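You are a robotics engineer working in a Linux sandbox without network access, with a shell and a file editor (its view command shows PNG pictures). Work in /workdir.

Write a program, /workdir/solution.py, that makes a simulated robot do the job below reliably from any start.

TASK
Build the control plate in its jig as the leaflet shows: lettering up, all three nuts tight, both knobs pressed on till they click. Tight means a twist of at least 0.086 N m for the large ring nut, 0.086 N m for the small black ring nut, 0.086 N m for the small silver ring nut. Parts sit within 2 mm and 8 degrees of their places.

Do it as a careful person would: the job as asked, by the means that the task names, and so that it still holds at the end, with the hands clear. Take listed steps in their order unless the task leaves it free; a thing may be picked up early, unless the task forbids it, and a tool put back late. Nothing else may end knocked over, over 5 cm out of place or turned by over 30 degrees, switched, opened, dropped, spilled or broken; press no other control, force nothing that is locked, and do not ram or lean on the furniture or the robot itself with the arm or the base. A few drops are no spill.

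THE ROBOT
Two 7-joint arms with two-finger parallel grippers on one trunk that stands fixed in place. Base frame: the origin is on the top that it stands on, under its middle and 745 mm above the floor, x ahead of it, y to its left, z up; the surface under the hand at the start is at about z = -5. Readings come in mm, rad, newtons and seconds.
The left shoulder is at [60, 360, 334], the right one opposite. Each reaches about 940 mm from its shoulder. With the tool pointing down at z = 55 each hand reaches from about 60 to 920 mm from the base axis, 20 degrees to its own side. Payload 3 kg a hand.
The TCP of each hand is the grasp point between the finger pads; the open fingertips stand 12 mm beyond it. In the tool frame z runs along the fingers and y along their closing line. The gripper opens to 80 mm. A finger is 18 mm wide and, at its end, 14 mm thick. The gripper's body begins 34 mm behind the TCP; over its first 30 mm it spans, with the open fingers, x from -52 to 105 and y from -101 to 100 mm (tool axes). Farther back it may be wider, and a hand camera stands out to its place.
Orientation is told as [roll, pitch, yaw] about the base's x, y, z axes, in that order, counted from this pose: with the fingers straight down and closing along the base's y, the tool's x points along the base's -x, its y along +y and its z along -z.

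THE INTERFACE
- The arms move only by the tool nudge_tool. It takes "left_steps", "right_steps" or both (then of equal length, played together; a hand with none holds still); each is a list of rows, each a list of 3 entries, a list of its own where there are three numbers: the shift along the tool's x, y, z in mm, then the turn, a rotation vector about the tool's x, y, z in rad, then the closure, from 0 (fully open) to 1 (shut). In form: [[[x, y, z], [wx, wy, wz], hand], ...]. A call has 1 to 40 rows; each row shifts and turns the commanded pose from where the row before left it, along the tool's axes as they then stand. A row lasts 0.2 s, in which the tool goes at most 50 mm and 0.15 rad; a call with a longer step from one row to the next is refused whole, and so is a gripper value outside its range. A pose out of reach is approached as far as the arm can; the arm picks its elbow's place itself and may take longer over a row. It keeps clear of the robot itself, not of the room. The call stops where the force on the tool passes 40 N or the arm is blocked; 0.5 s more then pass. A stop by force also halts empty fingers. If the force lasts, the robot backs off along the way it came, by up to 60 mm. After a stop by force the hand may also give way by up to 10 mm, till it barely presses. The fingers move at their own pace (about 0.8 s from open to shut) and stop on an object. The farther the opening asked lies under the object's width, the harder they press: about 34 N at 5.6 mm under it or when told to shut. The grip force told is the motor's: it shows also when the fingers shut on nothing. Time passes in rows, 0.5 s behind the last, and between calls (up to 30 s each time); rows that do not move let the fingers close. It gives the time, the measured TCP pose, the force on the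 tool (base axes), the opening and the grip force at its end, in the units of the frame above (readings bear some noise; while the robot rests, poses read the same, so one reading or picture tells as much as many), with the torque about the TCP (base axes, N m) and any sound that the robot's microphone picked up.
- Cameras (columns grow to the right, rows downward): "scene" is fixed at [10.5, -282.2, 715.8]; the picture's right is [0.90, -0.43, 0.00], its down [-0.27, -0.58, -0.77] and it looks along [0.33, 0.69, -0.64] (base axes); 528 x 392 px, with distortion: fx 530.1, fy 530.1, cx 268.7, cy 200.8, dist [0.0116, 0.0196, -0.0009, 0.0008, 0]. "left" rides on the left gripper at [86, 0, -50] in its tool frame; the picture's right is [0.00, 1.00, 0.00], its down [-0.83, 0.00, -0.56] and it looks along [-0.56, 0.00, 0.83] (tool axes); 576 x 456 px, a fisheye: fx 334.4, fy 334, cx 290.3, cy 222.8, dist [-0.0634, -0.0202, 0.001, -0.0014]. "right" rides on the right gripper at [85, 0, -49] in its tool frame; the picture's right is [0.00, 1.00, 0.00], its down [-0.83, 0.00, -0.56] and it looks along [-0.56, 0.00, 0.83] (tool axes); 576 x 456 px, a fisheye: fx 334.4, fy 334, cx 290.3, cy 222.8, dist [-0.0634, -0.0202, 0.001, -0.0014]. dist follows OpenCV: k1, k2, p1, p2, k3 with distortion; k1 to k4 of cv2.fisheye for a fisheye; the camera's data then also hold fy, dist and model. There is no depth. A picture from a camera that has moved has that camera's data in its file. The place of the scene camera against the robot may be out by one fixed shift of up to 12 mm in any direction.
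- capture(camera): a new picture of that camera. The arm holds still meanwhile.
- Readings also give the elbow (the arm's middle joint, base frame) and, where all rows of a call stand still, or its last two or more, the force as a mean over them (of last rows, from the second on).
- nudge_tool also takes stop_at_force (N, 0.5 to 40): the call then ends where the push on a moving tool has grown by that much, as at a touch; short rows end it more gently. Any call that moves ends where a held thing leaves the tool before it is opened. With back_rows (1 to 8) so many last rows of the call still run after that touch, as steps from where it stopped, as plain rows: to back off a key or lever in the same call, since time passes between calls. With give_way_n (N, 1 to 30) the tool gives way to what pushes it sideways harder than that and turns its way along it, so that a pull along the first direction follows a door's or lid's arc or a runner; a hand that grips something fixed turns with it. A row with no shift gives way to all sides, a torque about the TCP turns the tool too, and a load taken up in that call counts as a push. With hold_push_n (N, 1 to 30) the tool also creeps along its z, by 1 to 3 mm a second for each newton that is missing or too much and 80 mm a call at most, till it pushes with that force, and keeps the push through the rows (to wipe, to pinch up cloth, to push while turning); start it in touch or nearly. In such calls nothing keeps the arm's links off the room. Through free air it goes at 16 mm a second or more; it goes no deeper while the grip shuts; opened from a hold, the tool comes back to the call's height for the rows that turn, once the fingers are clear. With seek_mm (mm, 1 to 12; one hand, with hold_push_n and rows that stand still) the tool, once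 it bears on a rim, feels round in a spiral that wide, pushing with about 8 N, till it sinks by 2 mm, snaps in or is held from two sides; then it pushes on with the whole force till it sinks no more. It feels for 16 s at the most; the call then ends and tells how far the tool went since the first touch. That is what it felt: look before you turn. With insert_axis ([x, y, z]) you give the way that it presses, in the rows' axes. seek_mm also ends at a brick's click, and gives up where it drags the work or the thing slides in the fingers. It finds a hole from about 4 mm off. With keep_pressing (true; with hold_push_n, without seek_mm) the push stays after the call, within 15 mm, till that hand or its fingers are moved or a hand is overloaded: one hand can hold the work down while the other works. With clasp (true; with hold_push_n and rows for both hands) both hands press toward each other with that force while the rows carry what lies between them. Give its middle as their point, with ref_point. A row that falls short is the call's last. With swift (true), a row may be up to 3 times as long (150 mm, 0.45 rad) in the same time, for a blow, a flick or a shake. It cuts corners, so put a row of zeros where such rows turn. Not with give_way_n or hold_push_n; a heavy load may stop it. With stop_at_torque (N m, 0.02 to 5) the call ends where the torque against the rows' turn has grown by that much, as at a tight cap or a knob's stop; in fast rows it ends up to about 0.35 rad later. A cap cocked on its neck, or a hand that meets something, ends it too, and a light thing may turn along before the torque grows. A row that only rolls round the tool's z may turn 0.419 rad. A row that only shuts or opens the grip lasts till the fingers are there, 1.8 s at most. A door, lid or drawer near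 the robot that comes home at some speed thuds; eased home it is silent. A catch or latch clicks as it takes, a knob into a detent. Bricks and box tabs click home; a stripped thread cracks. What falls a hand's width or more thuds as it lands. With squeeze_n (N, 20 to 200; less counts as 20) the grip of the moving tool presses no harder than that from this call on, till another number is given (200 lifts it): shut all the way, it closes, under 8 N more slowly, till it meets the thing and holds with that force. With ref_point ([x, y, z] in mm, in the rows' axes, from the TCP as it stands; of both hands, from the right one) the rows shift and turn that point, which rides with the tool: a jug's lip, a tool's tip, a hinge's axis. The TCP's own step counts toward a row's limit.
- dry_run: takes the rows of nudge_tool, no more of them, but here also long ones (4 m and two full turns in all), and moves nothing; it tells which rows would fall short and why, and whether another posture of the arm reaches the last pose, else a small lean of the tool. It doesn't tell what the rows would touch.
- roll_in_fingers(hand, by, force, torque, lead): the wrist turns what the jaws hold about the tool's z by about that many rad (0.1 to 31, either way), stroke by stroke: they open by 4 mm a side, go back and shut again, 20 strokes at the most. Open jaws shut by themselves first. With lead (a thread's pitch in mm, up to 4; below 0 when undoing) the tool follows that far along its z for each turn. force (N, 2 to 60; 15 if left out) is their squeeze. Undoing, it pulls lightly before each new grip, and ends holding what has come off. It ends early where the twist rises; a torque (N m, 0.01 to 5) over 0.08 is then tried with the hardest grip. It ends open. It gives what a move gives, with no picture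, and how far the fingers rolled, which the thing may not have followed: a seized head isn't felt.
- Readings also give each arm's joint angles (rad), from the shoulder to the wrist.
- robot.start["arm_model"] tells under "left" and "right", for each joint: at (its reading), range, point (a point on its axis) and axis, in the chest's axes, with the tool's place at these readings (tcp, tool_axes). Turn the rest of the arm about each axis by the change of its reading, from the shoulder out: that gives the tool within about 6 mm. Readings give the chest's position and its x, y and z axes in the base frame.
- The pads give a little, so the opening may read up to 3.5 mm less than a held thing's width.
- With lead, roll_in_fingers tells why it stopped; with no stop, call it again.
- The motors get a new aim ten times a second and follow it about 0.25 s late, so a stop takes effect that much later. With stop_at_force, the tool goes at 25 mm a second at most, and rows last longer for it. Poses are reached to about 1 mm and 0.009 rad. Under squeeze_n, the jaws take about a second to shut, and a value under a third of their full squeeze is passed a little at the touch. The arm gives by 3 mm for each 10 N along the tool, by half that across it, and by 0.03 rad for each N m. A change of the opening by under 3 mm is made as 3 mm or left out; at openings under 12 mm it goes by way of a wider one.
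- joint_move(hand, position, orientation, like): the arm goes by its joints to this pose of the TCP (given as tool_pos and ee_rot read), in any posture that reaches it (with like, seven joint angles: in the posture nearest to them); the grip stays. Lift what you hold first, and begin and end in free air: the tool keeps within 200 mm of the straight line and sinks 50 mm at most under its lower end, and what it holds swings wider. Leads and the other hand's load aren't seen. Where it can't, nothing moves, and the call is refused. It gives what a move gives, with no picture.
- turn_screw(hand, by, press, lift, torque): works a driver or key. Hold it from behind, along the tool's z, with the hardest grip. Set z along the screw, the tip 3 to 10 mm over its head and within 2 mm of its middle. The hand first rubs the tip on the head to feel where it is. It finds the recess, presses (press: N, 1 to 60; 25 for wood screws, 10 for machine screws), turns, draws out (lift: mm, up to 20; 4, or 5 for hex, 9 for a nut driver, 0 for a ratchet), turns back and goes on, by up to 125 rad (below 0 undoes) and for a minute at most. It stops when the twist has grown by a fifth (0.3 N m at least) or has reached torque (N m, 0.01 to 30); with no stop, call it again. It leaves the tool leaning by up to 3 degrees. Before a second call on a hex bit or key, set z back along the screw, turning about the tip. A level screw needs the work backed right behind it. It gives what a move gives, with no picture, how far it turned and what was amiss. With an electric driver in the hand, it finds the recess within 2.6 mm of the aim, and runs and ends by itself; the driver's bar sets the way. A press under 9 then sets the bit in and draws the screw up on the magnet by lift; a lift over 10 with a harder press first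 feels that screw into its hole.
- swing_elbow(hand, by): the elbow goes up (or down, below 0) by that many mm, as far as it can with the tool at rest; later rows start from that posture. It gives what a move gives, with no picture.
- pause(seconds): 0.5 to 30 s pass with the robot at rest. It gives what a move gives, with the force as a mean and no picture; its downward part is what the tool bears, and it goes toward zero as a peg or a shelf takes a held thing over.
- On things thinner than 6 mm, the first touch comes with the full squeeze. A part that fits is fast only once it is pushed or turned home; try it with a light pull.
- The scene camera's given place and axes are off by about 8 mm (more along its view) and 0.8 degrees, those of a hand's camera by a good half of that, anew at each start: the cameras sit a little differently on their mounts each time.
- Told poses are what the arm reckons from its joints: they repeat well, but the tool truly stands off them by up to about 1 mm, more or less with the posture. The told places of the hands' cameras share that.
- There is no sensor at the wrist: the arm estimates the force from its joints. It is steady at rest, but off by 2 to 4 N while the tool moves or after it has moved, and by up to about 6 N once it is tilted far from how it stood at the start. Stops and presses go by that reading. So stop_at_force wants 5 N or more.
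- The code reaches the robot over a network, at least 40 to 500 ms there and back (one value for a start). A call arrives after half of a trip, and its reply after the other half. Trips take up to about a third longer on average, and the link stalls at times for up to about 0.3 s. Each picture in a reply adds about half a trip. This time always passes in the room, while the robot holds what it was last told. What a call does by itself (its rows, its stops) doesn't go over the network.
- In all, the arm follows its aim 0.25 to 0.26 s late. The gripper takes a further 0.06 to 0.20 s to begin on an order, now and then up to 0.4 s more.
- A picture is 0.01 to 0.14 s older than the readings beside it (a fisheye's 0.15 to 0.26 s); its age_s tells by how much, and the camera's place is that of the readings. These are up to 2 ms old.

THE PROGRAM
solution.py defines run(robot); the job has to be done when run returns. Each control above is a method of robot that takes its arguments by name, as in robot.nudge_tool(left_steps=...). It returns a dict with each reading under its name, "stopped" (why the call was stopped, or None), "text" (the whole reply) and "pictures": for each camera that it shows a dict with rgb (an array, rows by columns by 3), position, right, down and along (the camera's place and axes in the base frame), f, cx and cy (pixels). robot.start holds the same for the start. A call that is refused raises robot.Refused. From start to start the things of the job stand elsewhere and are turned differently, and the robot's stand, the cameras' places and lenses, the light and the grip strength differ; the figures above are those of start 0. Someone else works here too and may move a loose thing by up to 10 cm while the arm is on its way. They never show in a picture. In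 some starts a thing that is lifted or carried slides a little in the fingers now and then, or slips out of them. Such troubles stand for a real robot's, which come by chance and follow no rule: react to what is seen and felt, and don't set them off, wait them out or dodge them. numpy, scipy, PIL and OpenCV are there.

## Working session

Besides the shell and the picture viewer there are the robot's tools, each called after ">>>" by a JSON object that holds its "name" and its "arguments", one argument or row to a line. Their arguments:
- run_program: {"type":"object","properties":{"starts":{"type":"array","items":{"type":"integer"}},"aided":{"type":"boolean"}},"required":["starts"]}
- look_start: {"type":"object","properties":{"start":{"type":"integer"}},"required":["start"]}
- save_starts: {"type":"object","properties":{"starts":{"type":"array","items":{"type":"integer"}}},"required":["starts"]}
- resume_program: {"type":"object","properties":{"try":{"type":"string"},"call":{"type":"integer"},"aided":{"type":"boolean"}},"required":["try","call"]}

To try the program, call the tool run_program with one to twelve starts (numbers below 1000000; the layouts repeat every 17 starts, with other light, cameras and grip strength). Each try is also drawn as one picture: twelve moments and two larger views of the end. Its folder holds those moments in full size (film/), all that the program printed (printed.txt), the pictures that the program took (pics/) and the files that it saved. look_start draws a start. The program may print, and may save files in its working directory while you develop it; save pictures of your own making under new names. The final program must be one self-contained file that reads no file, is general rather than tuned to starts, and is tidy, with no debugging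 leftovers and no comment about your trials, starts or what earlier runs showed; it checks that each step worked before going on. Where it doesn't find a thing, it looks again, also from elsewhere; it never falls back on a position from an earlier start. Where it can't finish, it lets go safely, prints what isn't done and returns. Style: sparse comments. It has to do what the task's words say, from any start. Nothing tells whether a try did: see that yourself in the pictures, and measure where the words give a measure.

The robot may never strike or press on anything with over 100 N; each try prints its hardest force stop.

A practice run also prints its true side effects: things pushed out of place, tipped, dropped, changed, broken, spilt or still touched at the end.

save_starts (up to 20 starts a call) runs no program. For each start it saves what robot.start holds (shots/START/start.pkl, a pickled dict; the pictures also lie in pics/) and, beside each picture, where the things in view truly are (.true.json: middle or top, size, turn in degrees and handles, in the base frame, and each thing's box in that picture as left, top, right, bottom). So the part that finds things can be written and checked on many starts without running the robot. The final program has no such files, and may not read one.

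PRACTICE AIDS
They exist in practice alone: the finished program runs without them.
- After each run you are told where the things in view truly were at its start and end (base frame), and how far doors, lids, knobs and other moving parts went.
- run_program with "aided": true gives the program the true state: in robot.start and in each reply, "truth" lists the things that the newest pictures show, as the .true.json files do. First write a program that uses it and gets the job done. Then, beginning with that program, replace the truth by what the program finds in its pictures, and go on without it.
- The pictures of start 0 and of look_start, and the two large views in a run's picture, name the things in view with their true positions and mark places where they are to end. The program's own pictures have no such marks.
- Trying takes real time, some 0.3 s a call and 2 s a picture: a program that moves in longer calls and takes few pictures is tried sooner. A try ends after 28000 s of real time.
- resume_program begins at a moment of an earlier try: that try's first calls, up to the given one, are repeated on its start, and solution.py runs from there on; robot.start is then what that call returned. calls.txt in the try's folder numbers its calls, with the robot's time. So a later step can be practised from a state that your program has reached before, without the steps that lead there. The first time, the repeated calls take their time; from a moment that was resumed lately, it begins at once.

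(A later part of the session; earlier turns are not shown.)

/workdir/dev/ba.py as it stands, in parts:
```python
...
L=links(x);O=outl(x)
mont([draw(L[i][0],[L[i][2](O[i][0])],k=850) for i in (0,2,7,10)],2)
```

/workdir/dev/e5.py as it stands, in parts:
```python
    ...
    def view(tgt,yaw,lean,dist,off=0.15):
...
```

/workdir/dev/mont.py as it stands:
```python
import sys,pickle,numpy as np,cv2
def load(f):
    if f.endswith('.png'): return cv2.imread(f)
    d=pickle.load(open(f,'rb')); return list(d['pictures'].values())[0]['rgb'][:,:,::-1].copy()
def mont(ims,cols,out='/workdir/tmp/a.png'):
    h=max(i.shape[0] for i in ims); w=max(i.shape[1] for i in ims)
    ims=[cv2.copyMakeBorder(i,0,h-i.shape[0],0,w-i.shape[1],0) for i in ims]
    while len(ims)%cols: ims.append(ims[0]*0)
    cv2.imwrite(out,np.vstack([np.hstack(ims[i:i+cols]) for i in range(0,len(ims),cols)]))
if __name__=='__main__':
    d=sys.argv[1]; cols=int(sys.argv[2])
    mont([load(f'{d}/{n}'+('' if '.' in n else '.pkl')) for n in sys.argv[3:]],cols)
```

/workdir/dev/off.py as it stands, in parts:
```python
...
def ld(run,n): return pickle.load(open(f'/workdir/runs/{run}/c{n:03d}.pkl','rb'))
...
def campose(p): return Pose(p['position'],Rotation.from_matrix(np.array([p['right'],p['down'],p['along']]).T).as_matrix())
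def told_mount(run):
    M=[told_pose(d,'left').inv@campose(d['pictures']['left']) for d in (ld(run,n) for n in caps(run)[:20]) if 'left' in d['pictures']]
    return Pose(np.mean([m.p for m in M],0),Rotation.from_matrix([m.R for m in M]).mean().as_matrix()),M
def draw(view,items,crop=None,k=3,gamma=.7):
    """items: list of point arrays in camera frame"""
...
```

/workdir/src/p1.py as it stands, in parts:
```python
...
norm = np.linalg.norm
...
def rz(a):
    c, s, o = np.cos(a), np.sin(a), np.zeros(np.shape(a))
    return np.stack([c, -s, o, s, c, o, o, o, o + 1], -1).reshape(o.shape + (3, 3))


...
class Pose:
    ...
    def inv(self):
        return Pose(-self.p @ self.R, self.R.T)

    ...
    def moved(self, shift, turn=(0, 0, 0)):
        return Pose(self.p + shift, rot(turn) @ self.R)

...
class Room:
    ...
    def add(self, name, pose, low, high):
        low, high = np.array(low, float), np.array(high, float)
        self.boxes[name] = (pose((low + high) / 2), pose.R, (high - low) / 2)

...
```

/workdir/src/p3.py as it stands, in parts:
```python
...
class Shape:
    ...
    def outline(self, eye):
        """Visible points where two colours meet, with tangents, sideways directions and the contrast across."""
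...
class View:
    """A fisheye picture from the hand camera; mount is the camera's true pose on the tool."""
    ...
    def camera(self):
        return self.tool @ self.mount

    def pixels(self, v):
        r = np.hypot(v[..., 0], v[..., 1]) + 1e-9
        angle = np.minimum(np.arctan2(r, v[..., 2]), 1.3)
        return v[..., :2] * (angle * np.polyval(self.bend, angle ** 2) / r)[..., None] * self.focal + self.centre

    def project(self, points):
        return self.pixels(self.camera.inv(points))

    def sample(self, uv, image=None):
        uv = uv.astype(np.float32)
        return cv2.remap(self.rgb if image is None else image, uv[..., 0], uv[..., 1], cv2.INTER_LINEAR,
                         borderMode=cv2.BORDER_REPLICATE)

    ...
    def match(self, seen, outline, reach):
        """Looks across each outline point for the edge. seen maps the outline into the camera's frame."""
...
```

```bash
cd /workdir/dev && cat > v1.py <<'E'
from off import *
ims=[]
for r,ns in [('007_start1',[32,35,37,40,43]),('007_start14',[41])]:
    for n in ns: ims.append(ld(r,n)['pictures']['left']['rgb'][:,:,::-1].copy())
mont(ims,3)
E
python3 v1.py; python3 -c "
import pickle
d=pickle.load(open('/workdir/runs/007_start1/c003.pkl','rb'))
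for t in d['truth']: print(t)
"
```

```text
{'name': 'toggle switch', 'centre': [207.0, 582.0, 37.0], 'size': [17.0, 13.0, 52.0], 'yaw': -87.0, 'tilt': 0, 'foot_top_z': [11.0, 63.0]}
{'name': 'blue volume pot', 'centre': [136.0, 514.0, 19.0], 'size': [18.0, 24.0, 44.0], 'yaw': -28.0, 'tilt': 0, 'foot_top_z': [-3.0, 41.0]}
{'name': 'green tone pot', 'centre': [352.0, 293.0, 33.0], 'size': [18.0, 24.0, 44.0], 'yaw': 13.0, 'tilt': 0, 'foot_top_z': [11.0, 55.0]}
{'name': 'brass control plate', 'centre': [309.0, 542.0, 19.0], 'size': [156.0, 36.0, 2.0], 'yaw': -87.0, 'tilt': 0, 'foot_top_z': [18.0, 20.0]}
{'name': 'large ring nut', 'centre': [233.0, 198.0, 21.0], 'size': [19.0, 18.0, 6.0], 'yaw': -87.0, 'tilt': 0, 'foot_top_z': [18.0, 24.0]}
{'name': 'small black ring nut', 'centre': [236.0, 146.0, 21.0], 'size': [15.0, 14.0, 6.0], 'yaw': -87.0, 'tilt': 0, 'foot_top_z': [18.0, 24.0]}
{'name': 'black dome knob', 'centre': [320.0, 173.0, 27.0], 'size': [20.0, 19.0, 18.0], 'yaw': -87.0, 'tilt': 0, 'foot_top_z': [18.0, 36.0]}
{'name': 'small silver ring nut', 'centre': [239.0, 95.0, 21.0], 'size': [15.0, 14.0, 6.0], 'yaw': -87.0, 'tilt': 0, 'foot_top_z': [18.0, 24.0]}
{'name': 'cream dome knob', 'centre': [323.0, 117.0, 27.0], 'size': [20.0, 19.0, 18.0], 'yaw': -87.0, 'tilt': 0, 'foot_top_z': [18.0, 36.0]}
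{'name': 'control plate leaflet', 'centre': [558.0, 340.0, 129.0], 'size': [420.0, 193.0, 265.0], 'yaw': -85.0, 'tilt': 0, 'foot_top_z': [-3.0, 262.0]}
{'name': 'alloy jig', 'centre': [270.0, 341.0, 20.0], 'size': [180.0, 70.0, 19.0], 'yaw': -87.0, 'tilt': 0, 'foot_top_z': [11.0, 30.0]}
{'name': 'control plate work board', 'centre': [270.0, 341.0, 11.0], 'size': [560.0, 200.0, 28.0], 'yaw': -87.0, 'tilt': 0, 'foot_top_z': [-3.0, 25.0]}
{'name': 'double-coil pickup leaflet', 'centre': [556.0, -234.0, 129.0], 'size': [420.0, 193.0, 265.0], 'yaw': -87.0, 'tilt': 0, 'foot_top_z': [-3.0, 262.0]}
```

View /workdir/tmp/a.png

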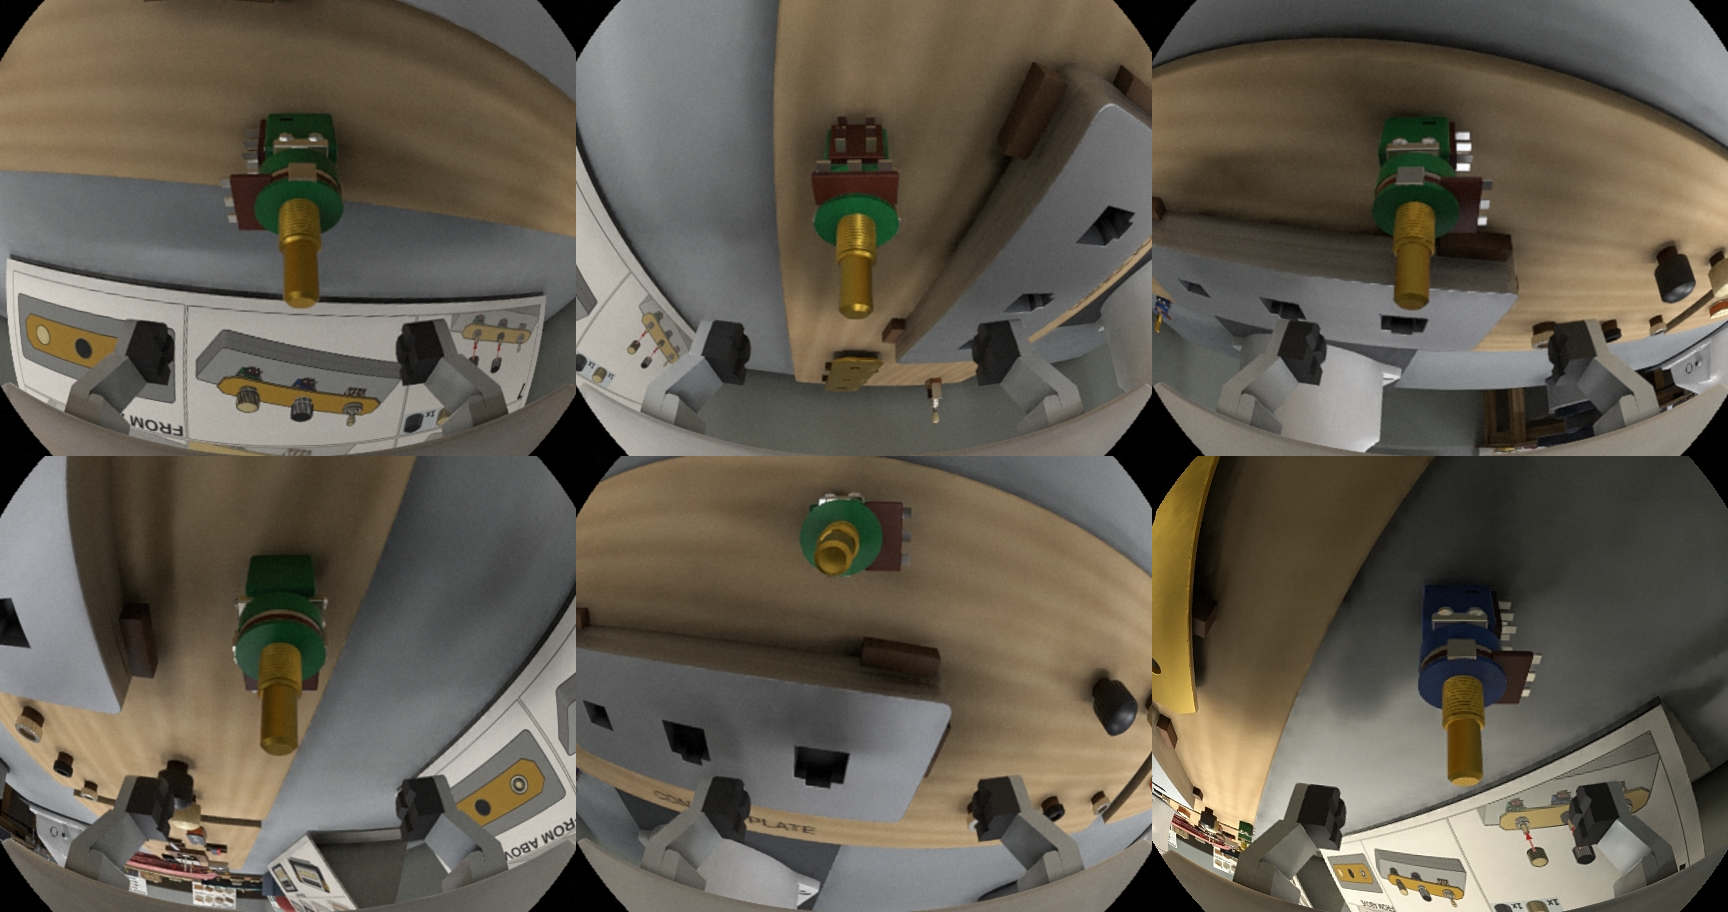

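```bash
cd /workdir/dev && cat >> off.py <<'E'
def views(run,ns):
    M,_=told_mount(run); x=pickle.load(open('/workdir/tmp/ba.pkl','rb'))[run]; m=M.moved(x[:3],x[3:6])
    out=[]
    for n in ns:
        d=ld(run,n); p=d['pictures']['left']; out.append(View(p,campose(p)@M.inv,m,d['left_opening']))
    return out
def tpose(run,name,n=3):
    t={t['name']:t for t in ld(run,n)['truth']}[name]
    return Pose([*t['centre'][:2],t['foot_top_z'][0]],rz(np.radians(t['yaw'])))
def plane(view,pose,u,v,ur,vr,k=12,gamma=.55,o=(0,0,0)):
    U=np.arange(ur[0],ur[1],1/k); V=np.arange(vr[1],vr[0],-1/k)
    P=U[None,:,None]*np.array(u)+V[:,None,None]*np.array(v)+o
    im=view.sample(view.project(pose(P)))[:,:,::-1]; im=np.ascontiguousarray((255*np.clip(im/255,0,1)**gamma).astype('uint8'))
    for a in range(int(np.ceil(ur[0]/5))*5,ur[1],5):
        cv2.putText(im,str(a),(int((a-ur[0])*k),12),0,.4,(255,255,0))
        for b in range(int(np.ceil(vr[0]/5))*5,vr[1],5): cv2.drawMarker(im,(int((a-ur[0])*k),int((vr[1]-b)*k)),(255,0,255),0,5)
    for b in range(int(np.ceil(vr[0]/5))*5,vr[1],5): cv2.putText(im,str(b),(0,int((vr[1]-b)*k)),0,.4,(255,255,0))
    return im
E
cat > v2.py <<'E'
from off import *
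r='007_start1'; V=views(r,[32,35,37,40,43]); P=tpose(r,'green tone pot')@Pose([0,3,0])
ims=[plane(V[0],P,(0,1,0),(0,0,1),(-20,15),(-12,52)),plane(V[1],P,(1,0,0),(0,0,1),(-17,18),(-12,52)),plane(V[2],P,(0,1,0),(0,0,1),(-20,15),(-12,52)),plane(V[3],P,(1,0,0),(0,0,1),(-17,18),(-12,52))]
for v in V: print(P.inv(v.camera.p))
mont(ims,4)
E
python3 v2.py
```

```text
[-50.098  -1.351  66.115]
[ -1.827 -53.36   65.402]
[50.411 -4.623 66.212]
[ 1.756 47.48  66.413]
[11.745 -4.722 93.677]
```

View /workdir/tmp/a.png

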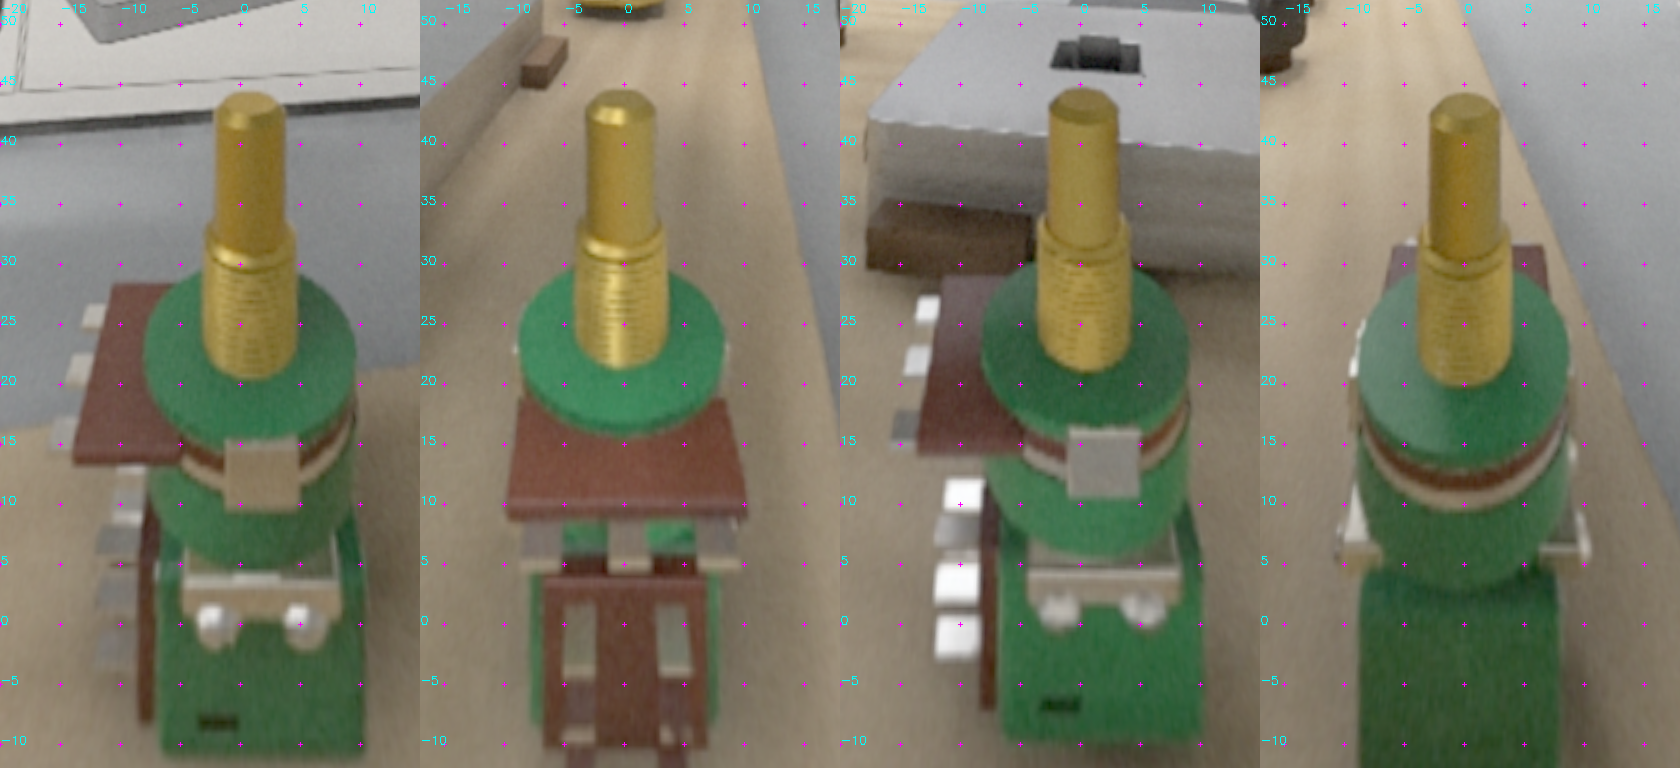

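```bash
cd /workdir/dev && cat > pf.py <<'E'
from off import *
def pfit(make,P0,sets,sig=1.0,fixed=(),reaches=(6,4,3,2,2),spacing=1.0,zsig=.3):
    """sets: list of (views, pose)"""
    keys=list(P0); p0=np.array([P0[k] for k in keys],float); npar=len(p0)
    def edges(p): return np.array([e for s in make(**dict(zip(keys,p))) for e in s.edges])
    nv=sum(len(v) for v,_ in sets)
    x=np.r_[p0,np.zeros(4*len(sets)+3*nv)]; x0=x.copy()
    sg=np.r_[[1e-3 if k in fixed else sig for k in keys],np.tile([3,3,zsig,.05],len(sets)),[.4]*(3*nv)]
    def links(x):
        out=[];k=npar+4*len(sets)
        for i,(vs,P) in enumerate(sets):
            y=x[npar+4*i:npar+4*i+4]
            for v in vs: out.append((v,v.camera.moved(x[k:k+3]).inv@P.moved(y[:3],[0,0,y[3]])));k+=3
        return out
    for ri,reach in enumerate(reaches):
        S=Shape(make(**dict(zip(keys,x[:npar]))),spacing); E=edges(x[:npar])
        idx=np.array([(i,(k+.5)/n) for i,(a,b) in enumerate(E) for n in [max(1,round(norm(b-a)/spacing))] for k in range(n)])
        F=[];I=[]
        for v,s in links(x):
            o=S.outline(s.inv.p); F.append(v.match(s,o,reach))
            I.append(np.argmin(norm(o[0][:,None]-S.points,axis=2)+norm(o[1][:,None]-S.tangents,axis=2),1))
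        def pts(x):
            E=edges(x[:npar])[idx[:,0].astype(int)]; return E[:,0]+(E[:,1]-E[:,0])*idx[:,1:]
        def res(x):
            p=pts(x); return [((v.pixels(s(p[i]))-f[0])*f[1]).sum(1)*f[2] for (v,s),i,f in zip(links(x),I,F)]
        s2=sg.copy()
        if ri==0: s2[:npar]*=.02
        for it in range(2):
            fn=lambda x:np.r_[np.concatenate(res(x)),(x-x0)/s2]
            r=fn(x); w=1/np.sqrt(1+(r/(reach/4))**2); w[-len(x):]=1
            Jm=np.array([fn(x+d)-r for d in 1e-5*np.eye(len(x))]).T*1e5
            x=x-np.linalg.lstsq(Jm*w[:,None],r*w,rcond=None)[0]
    print({k:round(float(v),2) for k,v in zip(keys,x)}); print(x[npar:npar+4*len(sets)].reshape(-1,4)); print(x[npar+4*len(sets):].reshape(-1,3))
    print([round(float(np.median(np.abs(r))*1.48),2) for r in res(x)])
    p=pts(x)
    return [draw(v,[s(p[i])],k=520,gamma=.55) for (v,s),i in zip(links(x),I)]
E
cat > v3.py <<'E'
from pf import *
def mk(c):
  def pot(bx,b0,b1,h1,px,py,ph,sx,sy,sh,rc,h2,h3,h4,h5,rt,wx,wy,rb,h6,rs,h7,top,ly,lx,ky):
    return [box(-bx,bx,b0,b1,0,h1,c),box(-px,px,py,b0,.5,ph,'brown'),box(-sx,sx,-sy,sy,h1-.3,sh,'silver'),rod(rc,h1,h2,c),rod(rc+.1,h2,h3,'silver'),rod(rc+.1,h3,h4,'brown'),box(-wx,wx,wy,0,h3,h4,'brown'),rod(rt,h4,h5,c),
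      box(-8.8,8.8,-2.5,2.5,h5-5.2,h5-.3,'silver'),rod(rb,h5,h6,'brass'),rod(rs,h6,h7,'brass'),rod(rs,h7,top,'brass',taper=.7)]+[box(x-1.3,x+1.3,ly,wy,h3-1,h3,'silver') for x in (-lx,0,lx)]
  return pot
P0=dict(bx=7,b0=-7,b1=7.5,h1=12,px=5.6,py=-8.2,ph=11.5,sx=9,sy=5.3,sh=13.5,rc=8.2,h2=19.8,h3=21,h4=22.3,h5=23.7,rt=8.5,wx=7.5,wy=-13,rb=3.9,h6=32,rs=3,h7=43,top=44,ly=-15.3,lx=5.2,ky=-11.5)
r='007_start1'; sets=[(views(r,[32,35,37,40,43]),tpose(r,'green tone pot')@Pose([0,3.5,0]))]
for r,ns in [('007_start4',[32,36]),('007_start14',[35,37])]: sets.append((views(r,ns),tpose(r,'green tone pot')@Pose([0,3.5,0])))
mont(pfit(mk('green'),P0,sets,reaches=(8,5,4,3,2,2)),5)
E
time python3 v3.py
```

```text
{'bx': 6.86, 'b0': -7.05, 'b1': 7.95, 'h1': 12.51, 'px': 5.88, 'py': -8.43, 'ph': 12.72, 'sx': 8.67, 'sy': 4.97, 'sh': 13.88, 'rc': 8.43, 'h2': 20.61, 'h3': 21.7, 'h4': 23.03, 'h5': 24.36, 'rt': 8.62, 'wx': 7.81, 'wy': -12.78, 'rb': 3.88, 'h6': 32.74, 'rs': 2.94, 'h7': 42.82, 'top': 43.7, 'ly': -14.86, 'lx': 5.49, 'ky': -11.5}
[[-0.393 -0.055  0.025  0.008]
 [-0.705 -0.625  0.285  0.013]
 [ 0.16   0.574 -0.315 -0.013]]
[[ 0.11  -0.219 -0.053]
 [-0.068 -0.168  0.143]
 [-0.06   0.197 -0.031]
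 [-0.348 -0.233  0.043]
 [ 0.374  0.425 -0.147]
 [ 0.274 -0.327 -0.385]
 [-0.261  0.338 -0.122]
 [-0.323 -0.738  0.324]
 [ 0.321  0.728  0.236]]
[0.34, 0.38, 0.35, 0.35, 0.45, 0.41, 0.42, 0.38, 0.22]
real	0m5.515s
user	0m6.587s
sys	0m0.325s
```

View /workdir/tmp/a.png

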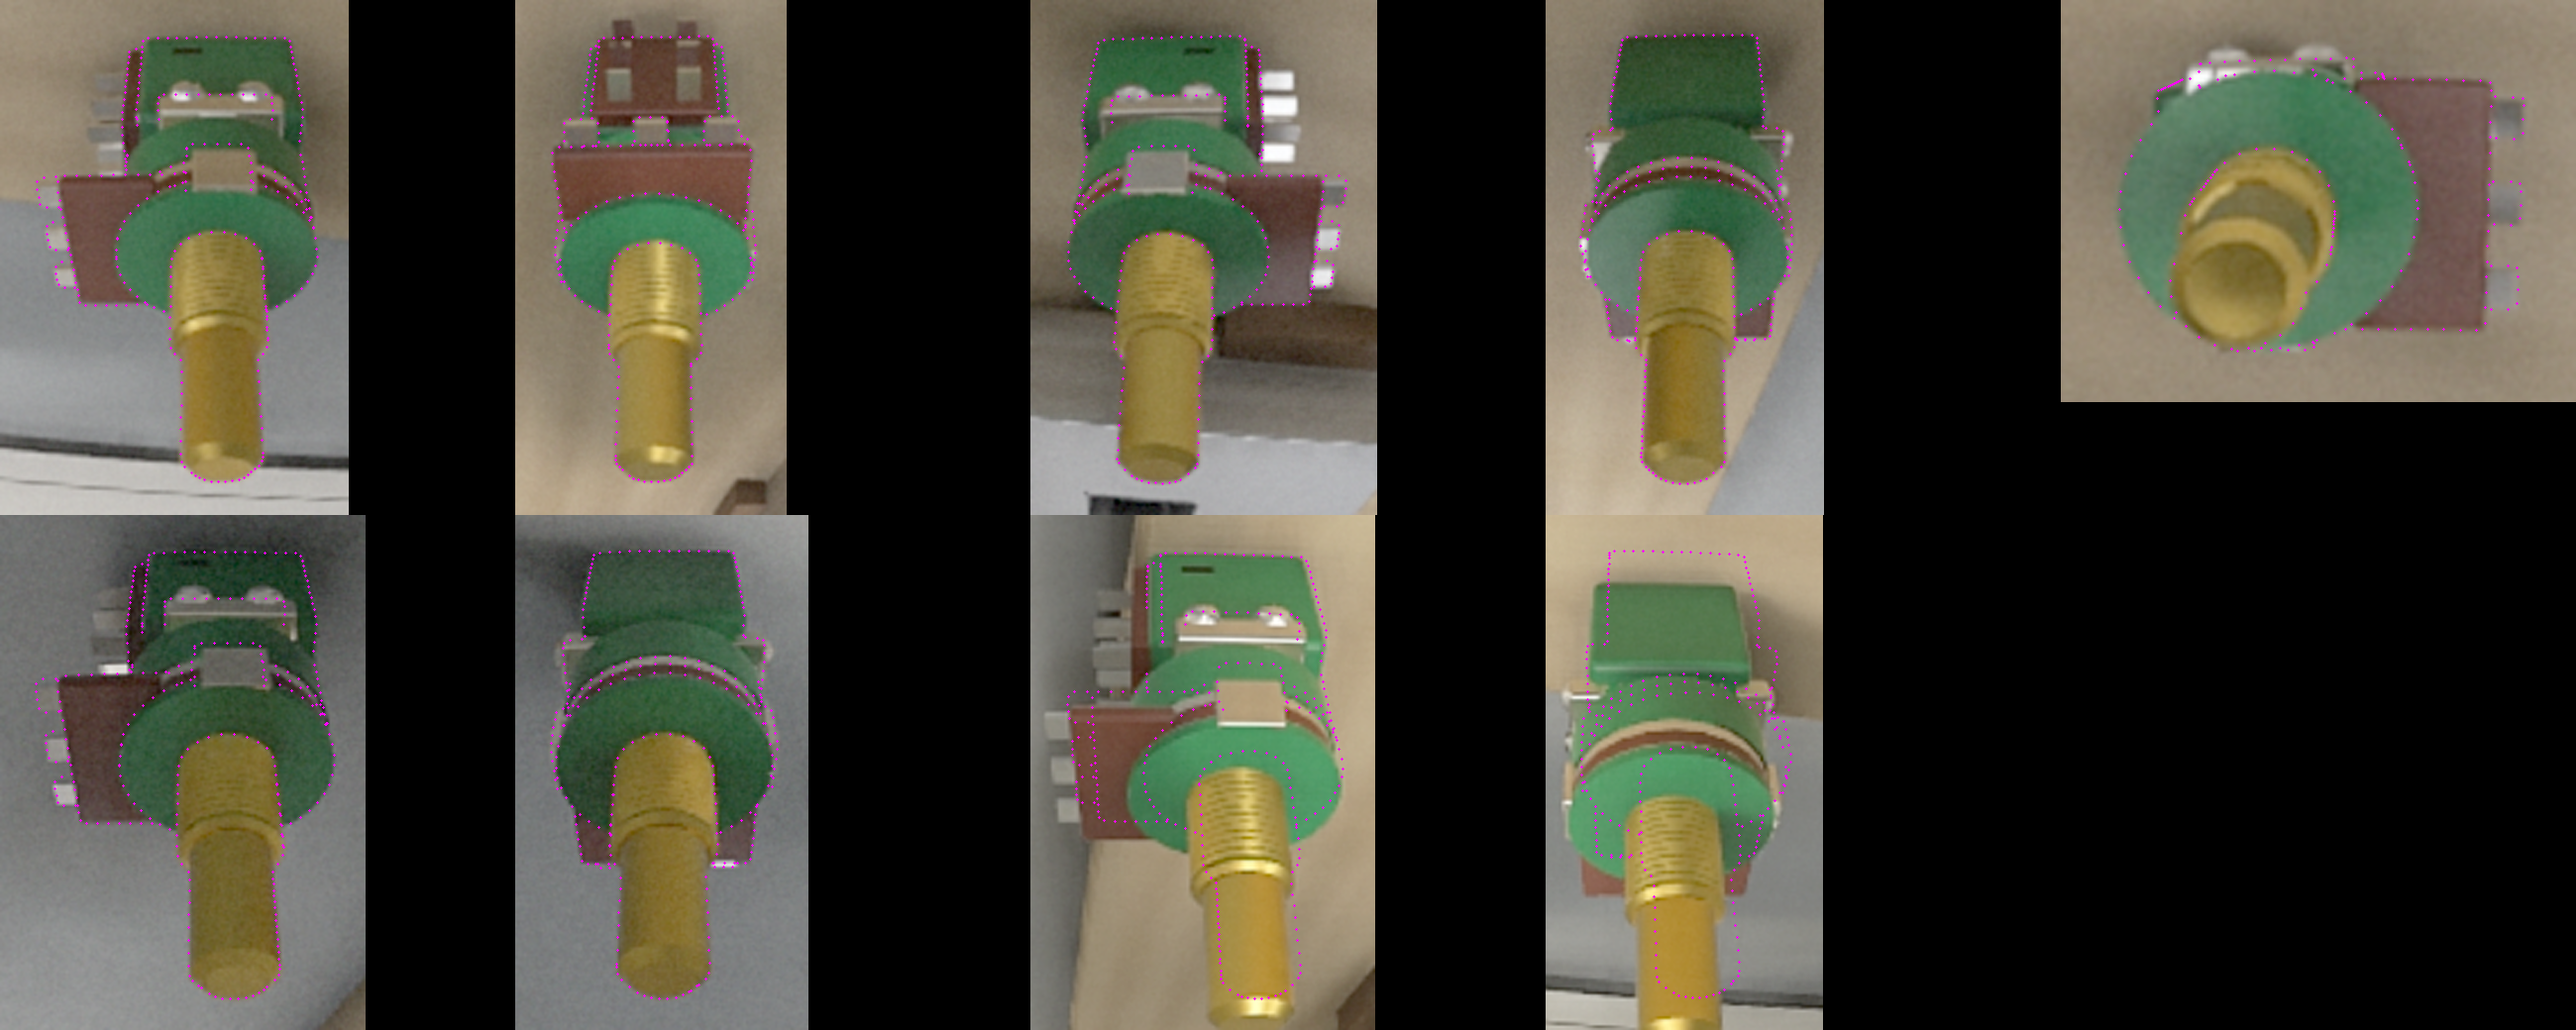

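```bash
cd /workdir/dev && python3 -c "
from off import *
for n in (3,35,37,41,44):
    for t in ld('007_start14',n)['truth']:
        if 'pot' in t['name']: print(n,t)
print(pickle.load(open('/workdir/tmp/ba.pkl','rb')))
import json
S={}
for s in range(17):
    for f in glob.glob(f'/workdir/shots/{s}/pics/*.true.json'):
        d=json.load(open(f)); d=d if isinstance(d,list) else d.get('things',d)
        for t in d: S.setdefault(t['name'],{}).setdefault(tuple(t['size']),set()).add(s)
for k,v in S.items(): print(k,v)
"; grep -n "joint_move" ../runs/007_start14/log.txt | sed -n 12,22p | cut -c1-420
```

```text
3 {'name': 'blue volume pot', 'centre': [402.0, 499.0, 19.0], 'size': [18.0, 24.0, 44.0], 'yaw': 123.0, 'tilt': 0, 'foot_top_z': [-3.0, 41.0]}
3 {'name': 'green tone pot', 'centre': [364.0, 145.0, 33.0], 'size': [18.0, 24.0, 44.0], 'yaw': 97.0, 'tilt': 0, 'foot_top_z': [11.0, 55.0]}
35 {'name': 'blue volume pot', 'centre': [402.0, 499.0, 19.0], 'size': [18.0, 24.0, 44.0], 'yaw': 123.0, 'tilt': 0, 'foot_top_z': [-3.0, 41.0]}
35 {'name': 'green tone pot', 'centre': [364.0, 145.0, 33.0], 'size': [18.0, 24.0, 44.0], 'yaw': 97.0, 'tilt': 0, 'foot_top_z': [11.0, 55.0]}
37 {'name': 'blue volume pot', 'centre': [402.0, 499.0, 19.0], 'size': [18.0, 24.0, 44.0], 'yaw': 123.0, 'tilt': 0, 'foot_top_z': [-3.0, 41.0]}
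37 {'name': 'green tone pot', 'centre': [364.0, 145.0, 33.0], 'size': [18.0, 24.0, 44.0], 'yaw': 97.0, 'tilt': 0, 'foot_top_z': [11.0, 55.0]}
41 {'name': 'blue volume pot', 'centre': [402.0, 499.0, 19.0], 'size': [18.0, 24.0, 44.0], 'yaw': 123.0, 'tilt': 0, 'foot_top_z': [-3.0, 41.0]}
41 {'name': 'green tone pot', 'centre': [364.0, 145.0, 33.0], 'size': [18.0, 24.0, 44.0], 'yaw': 97.0, 'tilt': 0, 'foot_top_z': [11.0, 55.0]}
44 {'name': 'blue volume pot', 'centre': [402.0, 499.0, 19.0], 'size': [18.0, 24.0, 44.0], 'yaw': 123.0, 'tilt': 0, 'foot_top_z': [-3.0, 41.0]}
44 {'name': 'green tone pot', 'centre': [364.0, 145.0, 33.0], 'size': [18.0, 24.0, 44.0], 'yaw': 97.0, 'tilt': 0, 'foot_top_z': [11.0, 55.0]}
{'007_start1': array([ 5.195,  2.499, -0.978, -0.005, -0.012,  0.002,  0.04 , -0.519, -1.333,  0.005]), '007_start4': array([-2.821,  0.978, -1.022, -0.005, -0.003, -0.006, -0.17 , -0.167, -1.108,  0.   ]), '007_start14': array([ 5.003, -4.615, -1.58 ,  0.002, -0.001,  0.002,  2.052,  0.167,  1.588, -0.014])}
toggle switch {(17.0, 13.0, 52.0): {0, 1, 2, 3, 4, 5, 6, 7, 8, 9, 10, 11, 12, 13, 14, 15, 16}}
blue volume pot {(18.0, 24.0, 44.0): {0, 1, 2, 3, 4, 5, 6, 7, 8, 9, 10, 11, 12, 13, 14, 15, 16}}
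green tone pot {(18.0, 24.0, 44.0): {0, 1, 2, 3, 4, 5, 6, 7, 8, 9, 10, 11, 12, 13, 14, 15, 16}}
brass control plate {(156.0, 36.0, 2.0): {0, 1, 2, 3, 4, 5, 6, 7, 8, 9, 10, 11, 12, 13, 14, 15, 16}}
large ring nut {(19.0, 18.0, 6.0): {0, 1, 2, 3, 4, 5, 6, 7, 8, 9, 10, 11, 12, 13, 14, 15, 16}}
small black ring nut {(15.0, 14.0, 6.0): {0, 1, 2, 3, 4, 5, 6, 7, 8, 9, 10, 11, 12, 13, 14, 15, 16}}
black dome knob {(20.0, 19.0, 18.0): {0, 1, 2, 3, 4, 5, 6, 7, 8, 9, 10, 11, 12, 13, 14, 15, 16}}
small silver ring nut {(15.0, 14.0, 6.0): {0, 1, 2, 3, 4, 5, 6, 7, 8, 9, 10, 11, 12, 13, 14, 15, 16}}
cream dome knob {(20.0, 19.0, 18.0): {0, 1, 2, 3, 4, 5, 6, 7, 8, 9, 10, 11, 12, 13, 14, 15, 16}}
control plate leaflet {(420.0, 193.0, 265.0): {0, 1, 2, 3, 4, 5, 6, 7, 8, 9, 10, 11, 12, 13, 14, 15, 16}}
alloy jig {(180.0, 70.0, 19.0): {0, 1, 2, 3, 4, 5, 6, 7, 8, 9, 10, 11, 12, 13, 14, 15, 16}}
double-coil pickup leaflet {(420.0, 193.0, 265.0): {0, 1, 3, 4, 5, 6, 7, 8, 11, 12, 13, 14, 15}}
control plate work board {(560.0, 200.0, 28.0): {0, 2, 3, 5, 6, 7, 8, 9, 10, 11, 13, 14, 15, 16}}
black bobbin {(67.0, 18.0, 12.0): {0, 1, 2, 3, 4, 5, 6, 7, 8, 9, 10, 11, 12, 13, 14, 15, 16}}
bar magnet {(60.0, 12.0, 3.0): {0, 1, 4, 5, 6, 7, 8, 9, 10, 11, 12, 13, 15}}
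steel keeper bar {(62.0, 5.0, 3.0): {1, 4, 5, 6, 7, 8, 9, 10, 12}}
cream bobbin {(67.0, 18.0, 12.0): {1, 4, 9, 10, 11, 12, 16}}
17:   REFUSED joint_move {'position': [240.842, 308.0, 97.395], 'like': [-1.403, -0.144, 1.495, 2.876, -2.654, -0.311, -0.377], 'orientation': [-0.0, 0.0, 3.142]} it found no way there; nothing moved from [0.447, 0.099, -0.593, 2.899, -2.409, -0.325, -0.988]
18:13 joint_move {'position': [266.813, 286.448, 112.443], 'like': [-0.817, -0.066, 0.847, 2.853, -2.583, -0.315, -0.543], 'orientation': [0.115, 0.064, 3.103]} ->t 26.6 p [267.3, 286.1, 112.1] [0.117, 0.068, 3.103] F [0.3, -0.9, 0.0] T -0.19 w 79.9 0.1 q [-0.62, -0.05, 0.66, 2.85, -2.62, -0.3, -0.49]
19:   REFUSED joint_move {'position': [240.842, 308.0, 97.395], 'like': [-1.403, -0.144, 1.495, 2.876, -2.654, -0.311, -0.377], 'orientation': [-0.0, 0.0, 3.142]} it found no way there; nothing moved from [-0.62, -0.052, 0.661, 2.848, -2.623, -0.305, -0.494]
20:   REFUSED joint_move {'position': [240.842, 308.0, 97.395], 'like': [1.738, 0.144, -1.647, 2.876, -2.654, -0.311, -0.377], 'orientation': [-0.0, 0.0, 3.142]} it found no way there; nothing moved from [-0.62, -0.052, 0.661, 2.848, -2.623, -0.305, -0.494]
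21:14 joint_move {'position': [249.987, 302.083, 99.191], 'like': [1.028, 0.057, -1.03, 2.843, -2.659, -0.328, -0.39], 'orientation': [0.099, -0.031, -3.07]} ->t 30.6 p [250.0, 302.3, 99.4] [0.106, -0.028, -3.072] F [1.5, -1.0, 2.1] T -0.09 w 79.9 0.1 q [0.84, 0.04, -0.84, 2.84, -2.69, -0.32, -0.36]
22:   REFUSED joint_move {'position': [240.842, 308.0, 97.395], 'like': [1.738, 0.144, -1.647, 2.876, -2.654, -0.311, -0.377], 'orientation': [-0.0, 0.0, 3.142]} it found no way there; nothing moved from [0.836, 0.044, -0.836, 2.841, -2.688, -0.323, -0.365]
23:   REFUSED joint_move {'position': [240.842, 308.0, 97.395], 'like': [-1.202, 0.235, 1.747, 2.922, 2.403, -0.347, 1.258], 'orientation': [-0.0, 0.0, 3.142]} it found no way there; nothing moved from [0.836, 0.044, -0.836, 2.841, -2.688, -0.323, -0.365]
24:15 joint_move {'position': [399.132, 155.838, 130.035], 'like': [0.185, 0.097, 0.017, 2.838, -1.096, -0.317, 0.121], 'orientation': [0.146, -0.428, -1.237]} ->t 34.2 p [399.0, 156.2, 130.1] [0.143, -0.429, -1.232] F [0.5, -1.2, 1.4] T -0.07 w 79.9 0.0 q [0.19, 0.1, 0.01, 2.84, -1.1, -0.32, 0.13]
25:   REFUSED joint_move {'position': [240.842, 308.0, 97.395], 'like': [-1.202, 0.235, 1.747, 2.922, 2.403, -0.347, 1.258], 'orientation': [-0.0, 0.0, 3.142]} it found no way there; nothing moved from [0.194, 0.096, 0.007, 2.84, -1.096, -0.319, 0.126]
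26:   REFUSED joint_move {'position': [240.842, 308.0, 97.395], 'like': [1.94, -0.235, -1.395, 2.922, 2.403, -0.347, 1.258], 'orientation': [-0.0, 0.0, 3.142]} it found no way there; nothing moved from [0.194, 0.096, 0.007, 2.84, -1.096, -0.319, 0.126]
27:16 joint_move {'position': [436.436, 333.794, 157.103], 'like': [1.386, -0.102, -0.97, 2.887, 1.269, -0.329, 0.882], 'orientation': [-0.463, 0.044, 1.79]} ->t 38.7 p [436.4, 334.1, 157.5] [-0.464, 0.047, 1.791] F [2.4, 0.3, 1.3] T -0.05 w 79.9 0.0 q [1.29, -0.1, -0.88, 2.9, 1.24, -0.32, 0.91]
```

```bash
cd /workdir/dev && sed -i 's/for i in (0,2,7,10)\],2)/for i in (26,27,28,29,30,33)],3)/; s/k=850/k=660/' ba.py && python3 ba.py
```

```text
007_start1 [ 86.493  -0.681 -51.244] [0.154 0.143 0.127] [0.001 0.001 0.001]
[ 5.255  3.04  -0.255 -0.005 -0.013  0.008  0.185 -0.554 -2.264 -0.002] [0.81 0.71 0.74 0.8 ]
007_start4 [ 86.364  -0.559 -51.207] [0.173 0.201 0.169] [0.001 0.001 0.001]
[-2.327  2.2   -2.702 -0.002 -0.004  0.004  0.038 -0.137  0.202 -0.008] [0.75 0.7  0.81 0.6  0.63 0.78]
007_start14 [ 86.543  -0.532 -51.152] [0.204 0.175 0.193] [0.001 0.001 0.001]
[ 4.979 -5.71  -2.592 -0.003 -0.001  0.006  2.373 -0.416  1.983 -0.019] [0.81 0.75 0.44 0.72 0.54]
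[[ 5.195  2.499 -0.978 -0.005 -0.012  0.002  0.04  -0.519 -1.333  0.005]
 [-2.821  0.978 -1.022 -0.005 -0.003 -0.006 -0.17  -0.167 -1.108  0.   ]
 [ 5.003 -4.615 -1.58   0.002 -0.001  0.002  2.052  0.167  1.588 -0.014]]
[  8.918   6.939   9.315  -8.947   8.901   4.831 -13.013  52.     89.736  34.704] [ 8.805 10.152  9.225  9.436 -5.3    8.    -7.964]
[[-0.208 -0.065  0.317  0.028  0.464 -0.046]
 [-0.121  0.101  0.068 -0.431  0.08  -0.672]
 [ 0.067 -0.433 -0.086 -0.79  -0.115  0.501]
 [ 0.262  0.397 -0.3   -0.156 -0.271  0.056]
 [ 0.28  -0.269  0.244 -0.408 -0.042  0.769]
 [-0.525  0.487 -0.203  0.683  0.459 -0.121]
 [-0.117 -0.336  0.186 -0.547  0.106  0.459]
 [ 0.285  0.241 -0.371 -0.779 -0.884 -0.3  ]
 [ 0.334 -0.304  0.085 -0.12  -0.333  0.563]
 [-0.258  0.182  0.059  0.269  0.158 -1.707]
 [ 0.353  0.046 -0.303 -0.109 -0.489 -0.173]
 [ 0.044 -0.193 -0.145 -0.33  -0.194 -0.314]
 [ 0.194 -1.278  0.278 -1.324 -0.108  1.365]
 [-0.775  0.365  0.05  -0.507  0.766  0.462]
 [ 0.184  1.059  0.12   1.161 -0.097 -1.219]]
[('j', 0.16), ('j', 0.24), ('j', 0.27), ('j', 0.25), ('p', 0.17), ('p', 0.19), ('p', 0.21), ('p', 0.26), ('p', 0.19), ('p', 0.22), ('p', 0.24), ('j', 0.16), ('j', 0.2), ('j', 0.23), ('j', 0.39), ('j', 0.17), ('j', 0.25), ('p', 0.13), ('p', 0.14), ('p', 0.13), ('p', 0.17), ('p', 0.15), ('p', 0.15), ('p', 0.21), ('p', 0.25), ('p', 0.22), ('j', 0.19), ('j', 0.19), ('j', 0.26), ('j', 0.25), ('j', 0.27), ('p', 0.37), ('p', 0.29), ('p', 0.44), ('p', 0.3), ('p', 0.21), ('p', 0.25), ('p', 0.17), ('p', 0.23)]
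```

View /workdir/tmp/a.png

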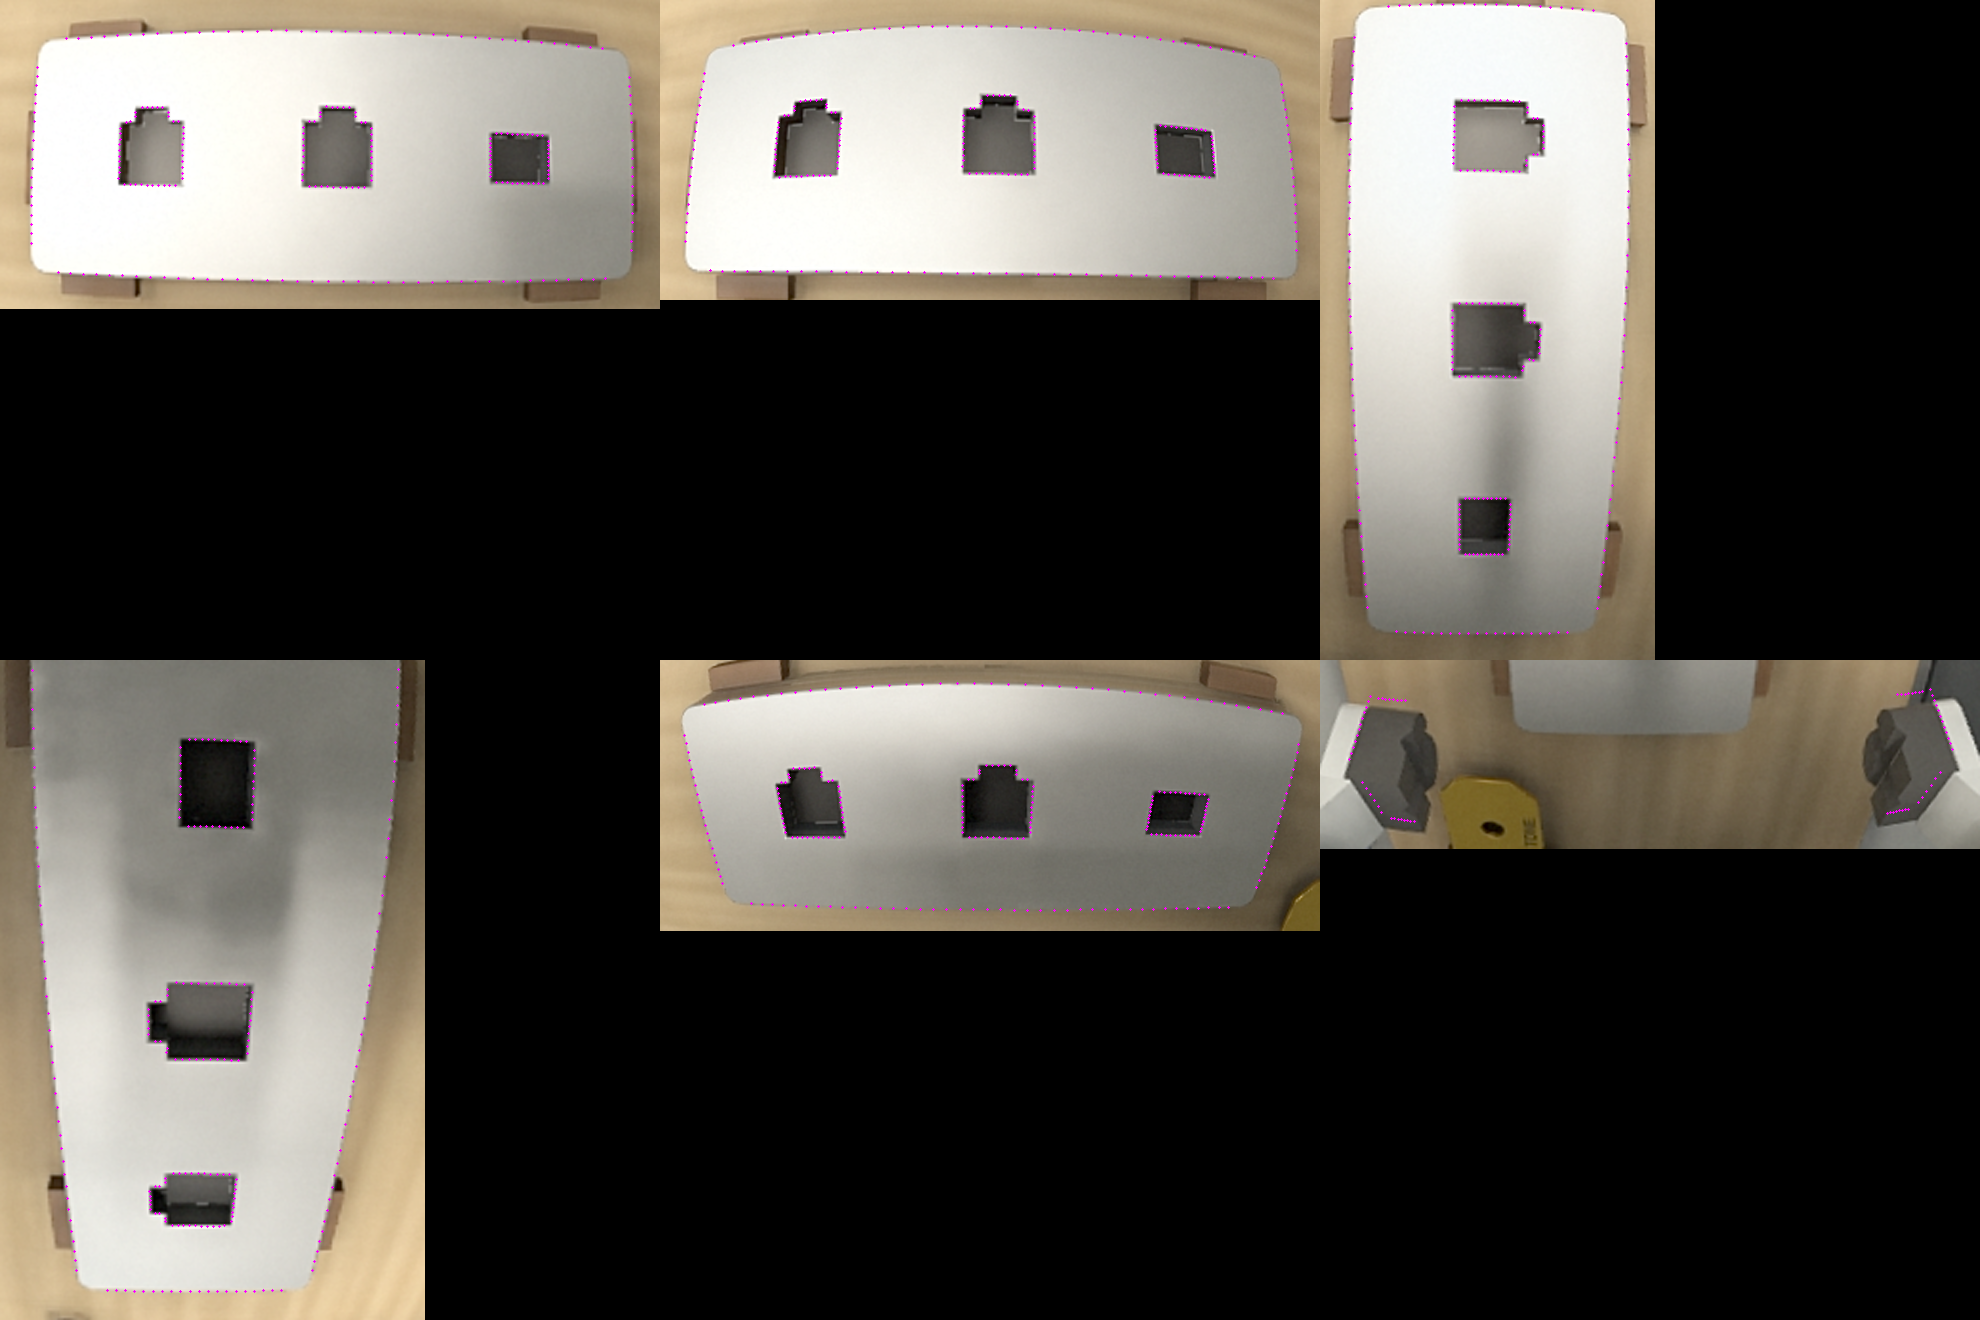

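```bash
cd /workdir/dev && cat > v4.py <<'E'
from off import *
ims=[]
for r,ns in [('007_start14',[22,24,26,28,30]),('007_start1',[24])]:
    for n in ns:
        d=ld(r,n); im=d['pictures']['left']['rgb'][:,:,::-1]; w=d['left_opening']; c=int((305 if '14' in r else 283)-w*1.45)-20
        im=im[305:420,c-65:c+65]; im=(255*(im/255.)**.55).astype('uint8'); ims.append(cv2.resize(im,None,fx=5,fy=5,interpolation=cv2.INTER_CUBIC)); print(w)
mont(ims,3)
E
python3 v4.py
```

```text
79.9
60.1
39.9
20.1
0.0
39.9
```

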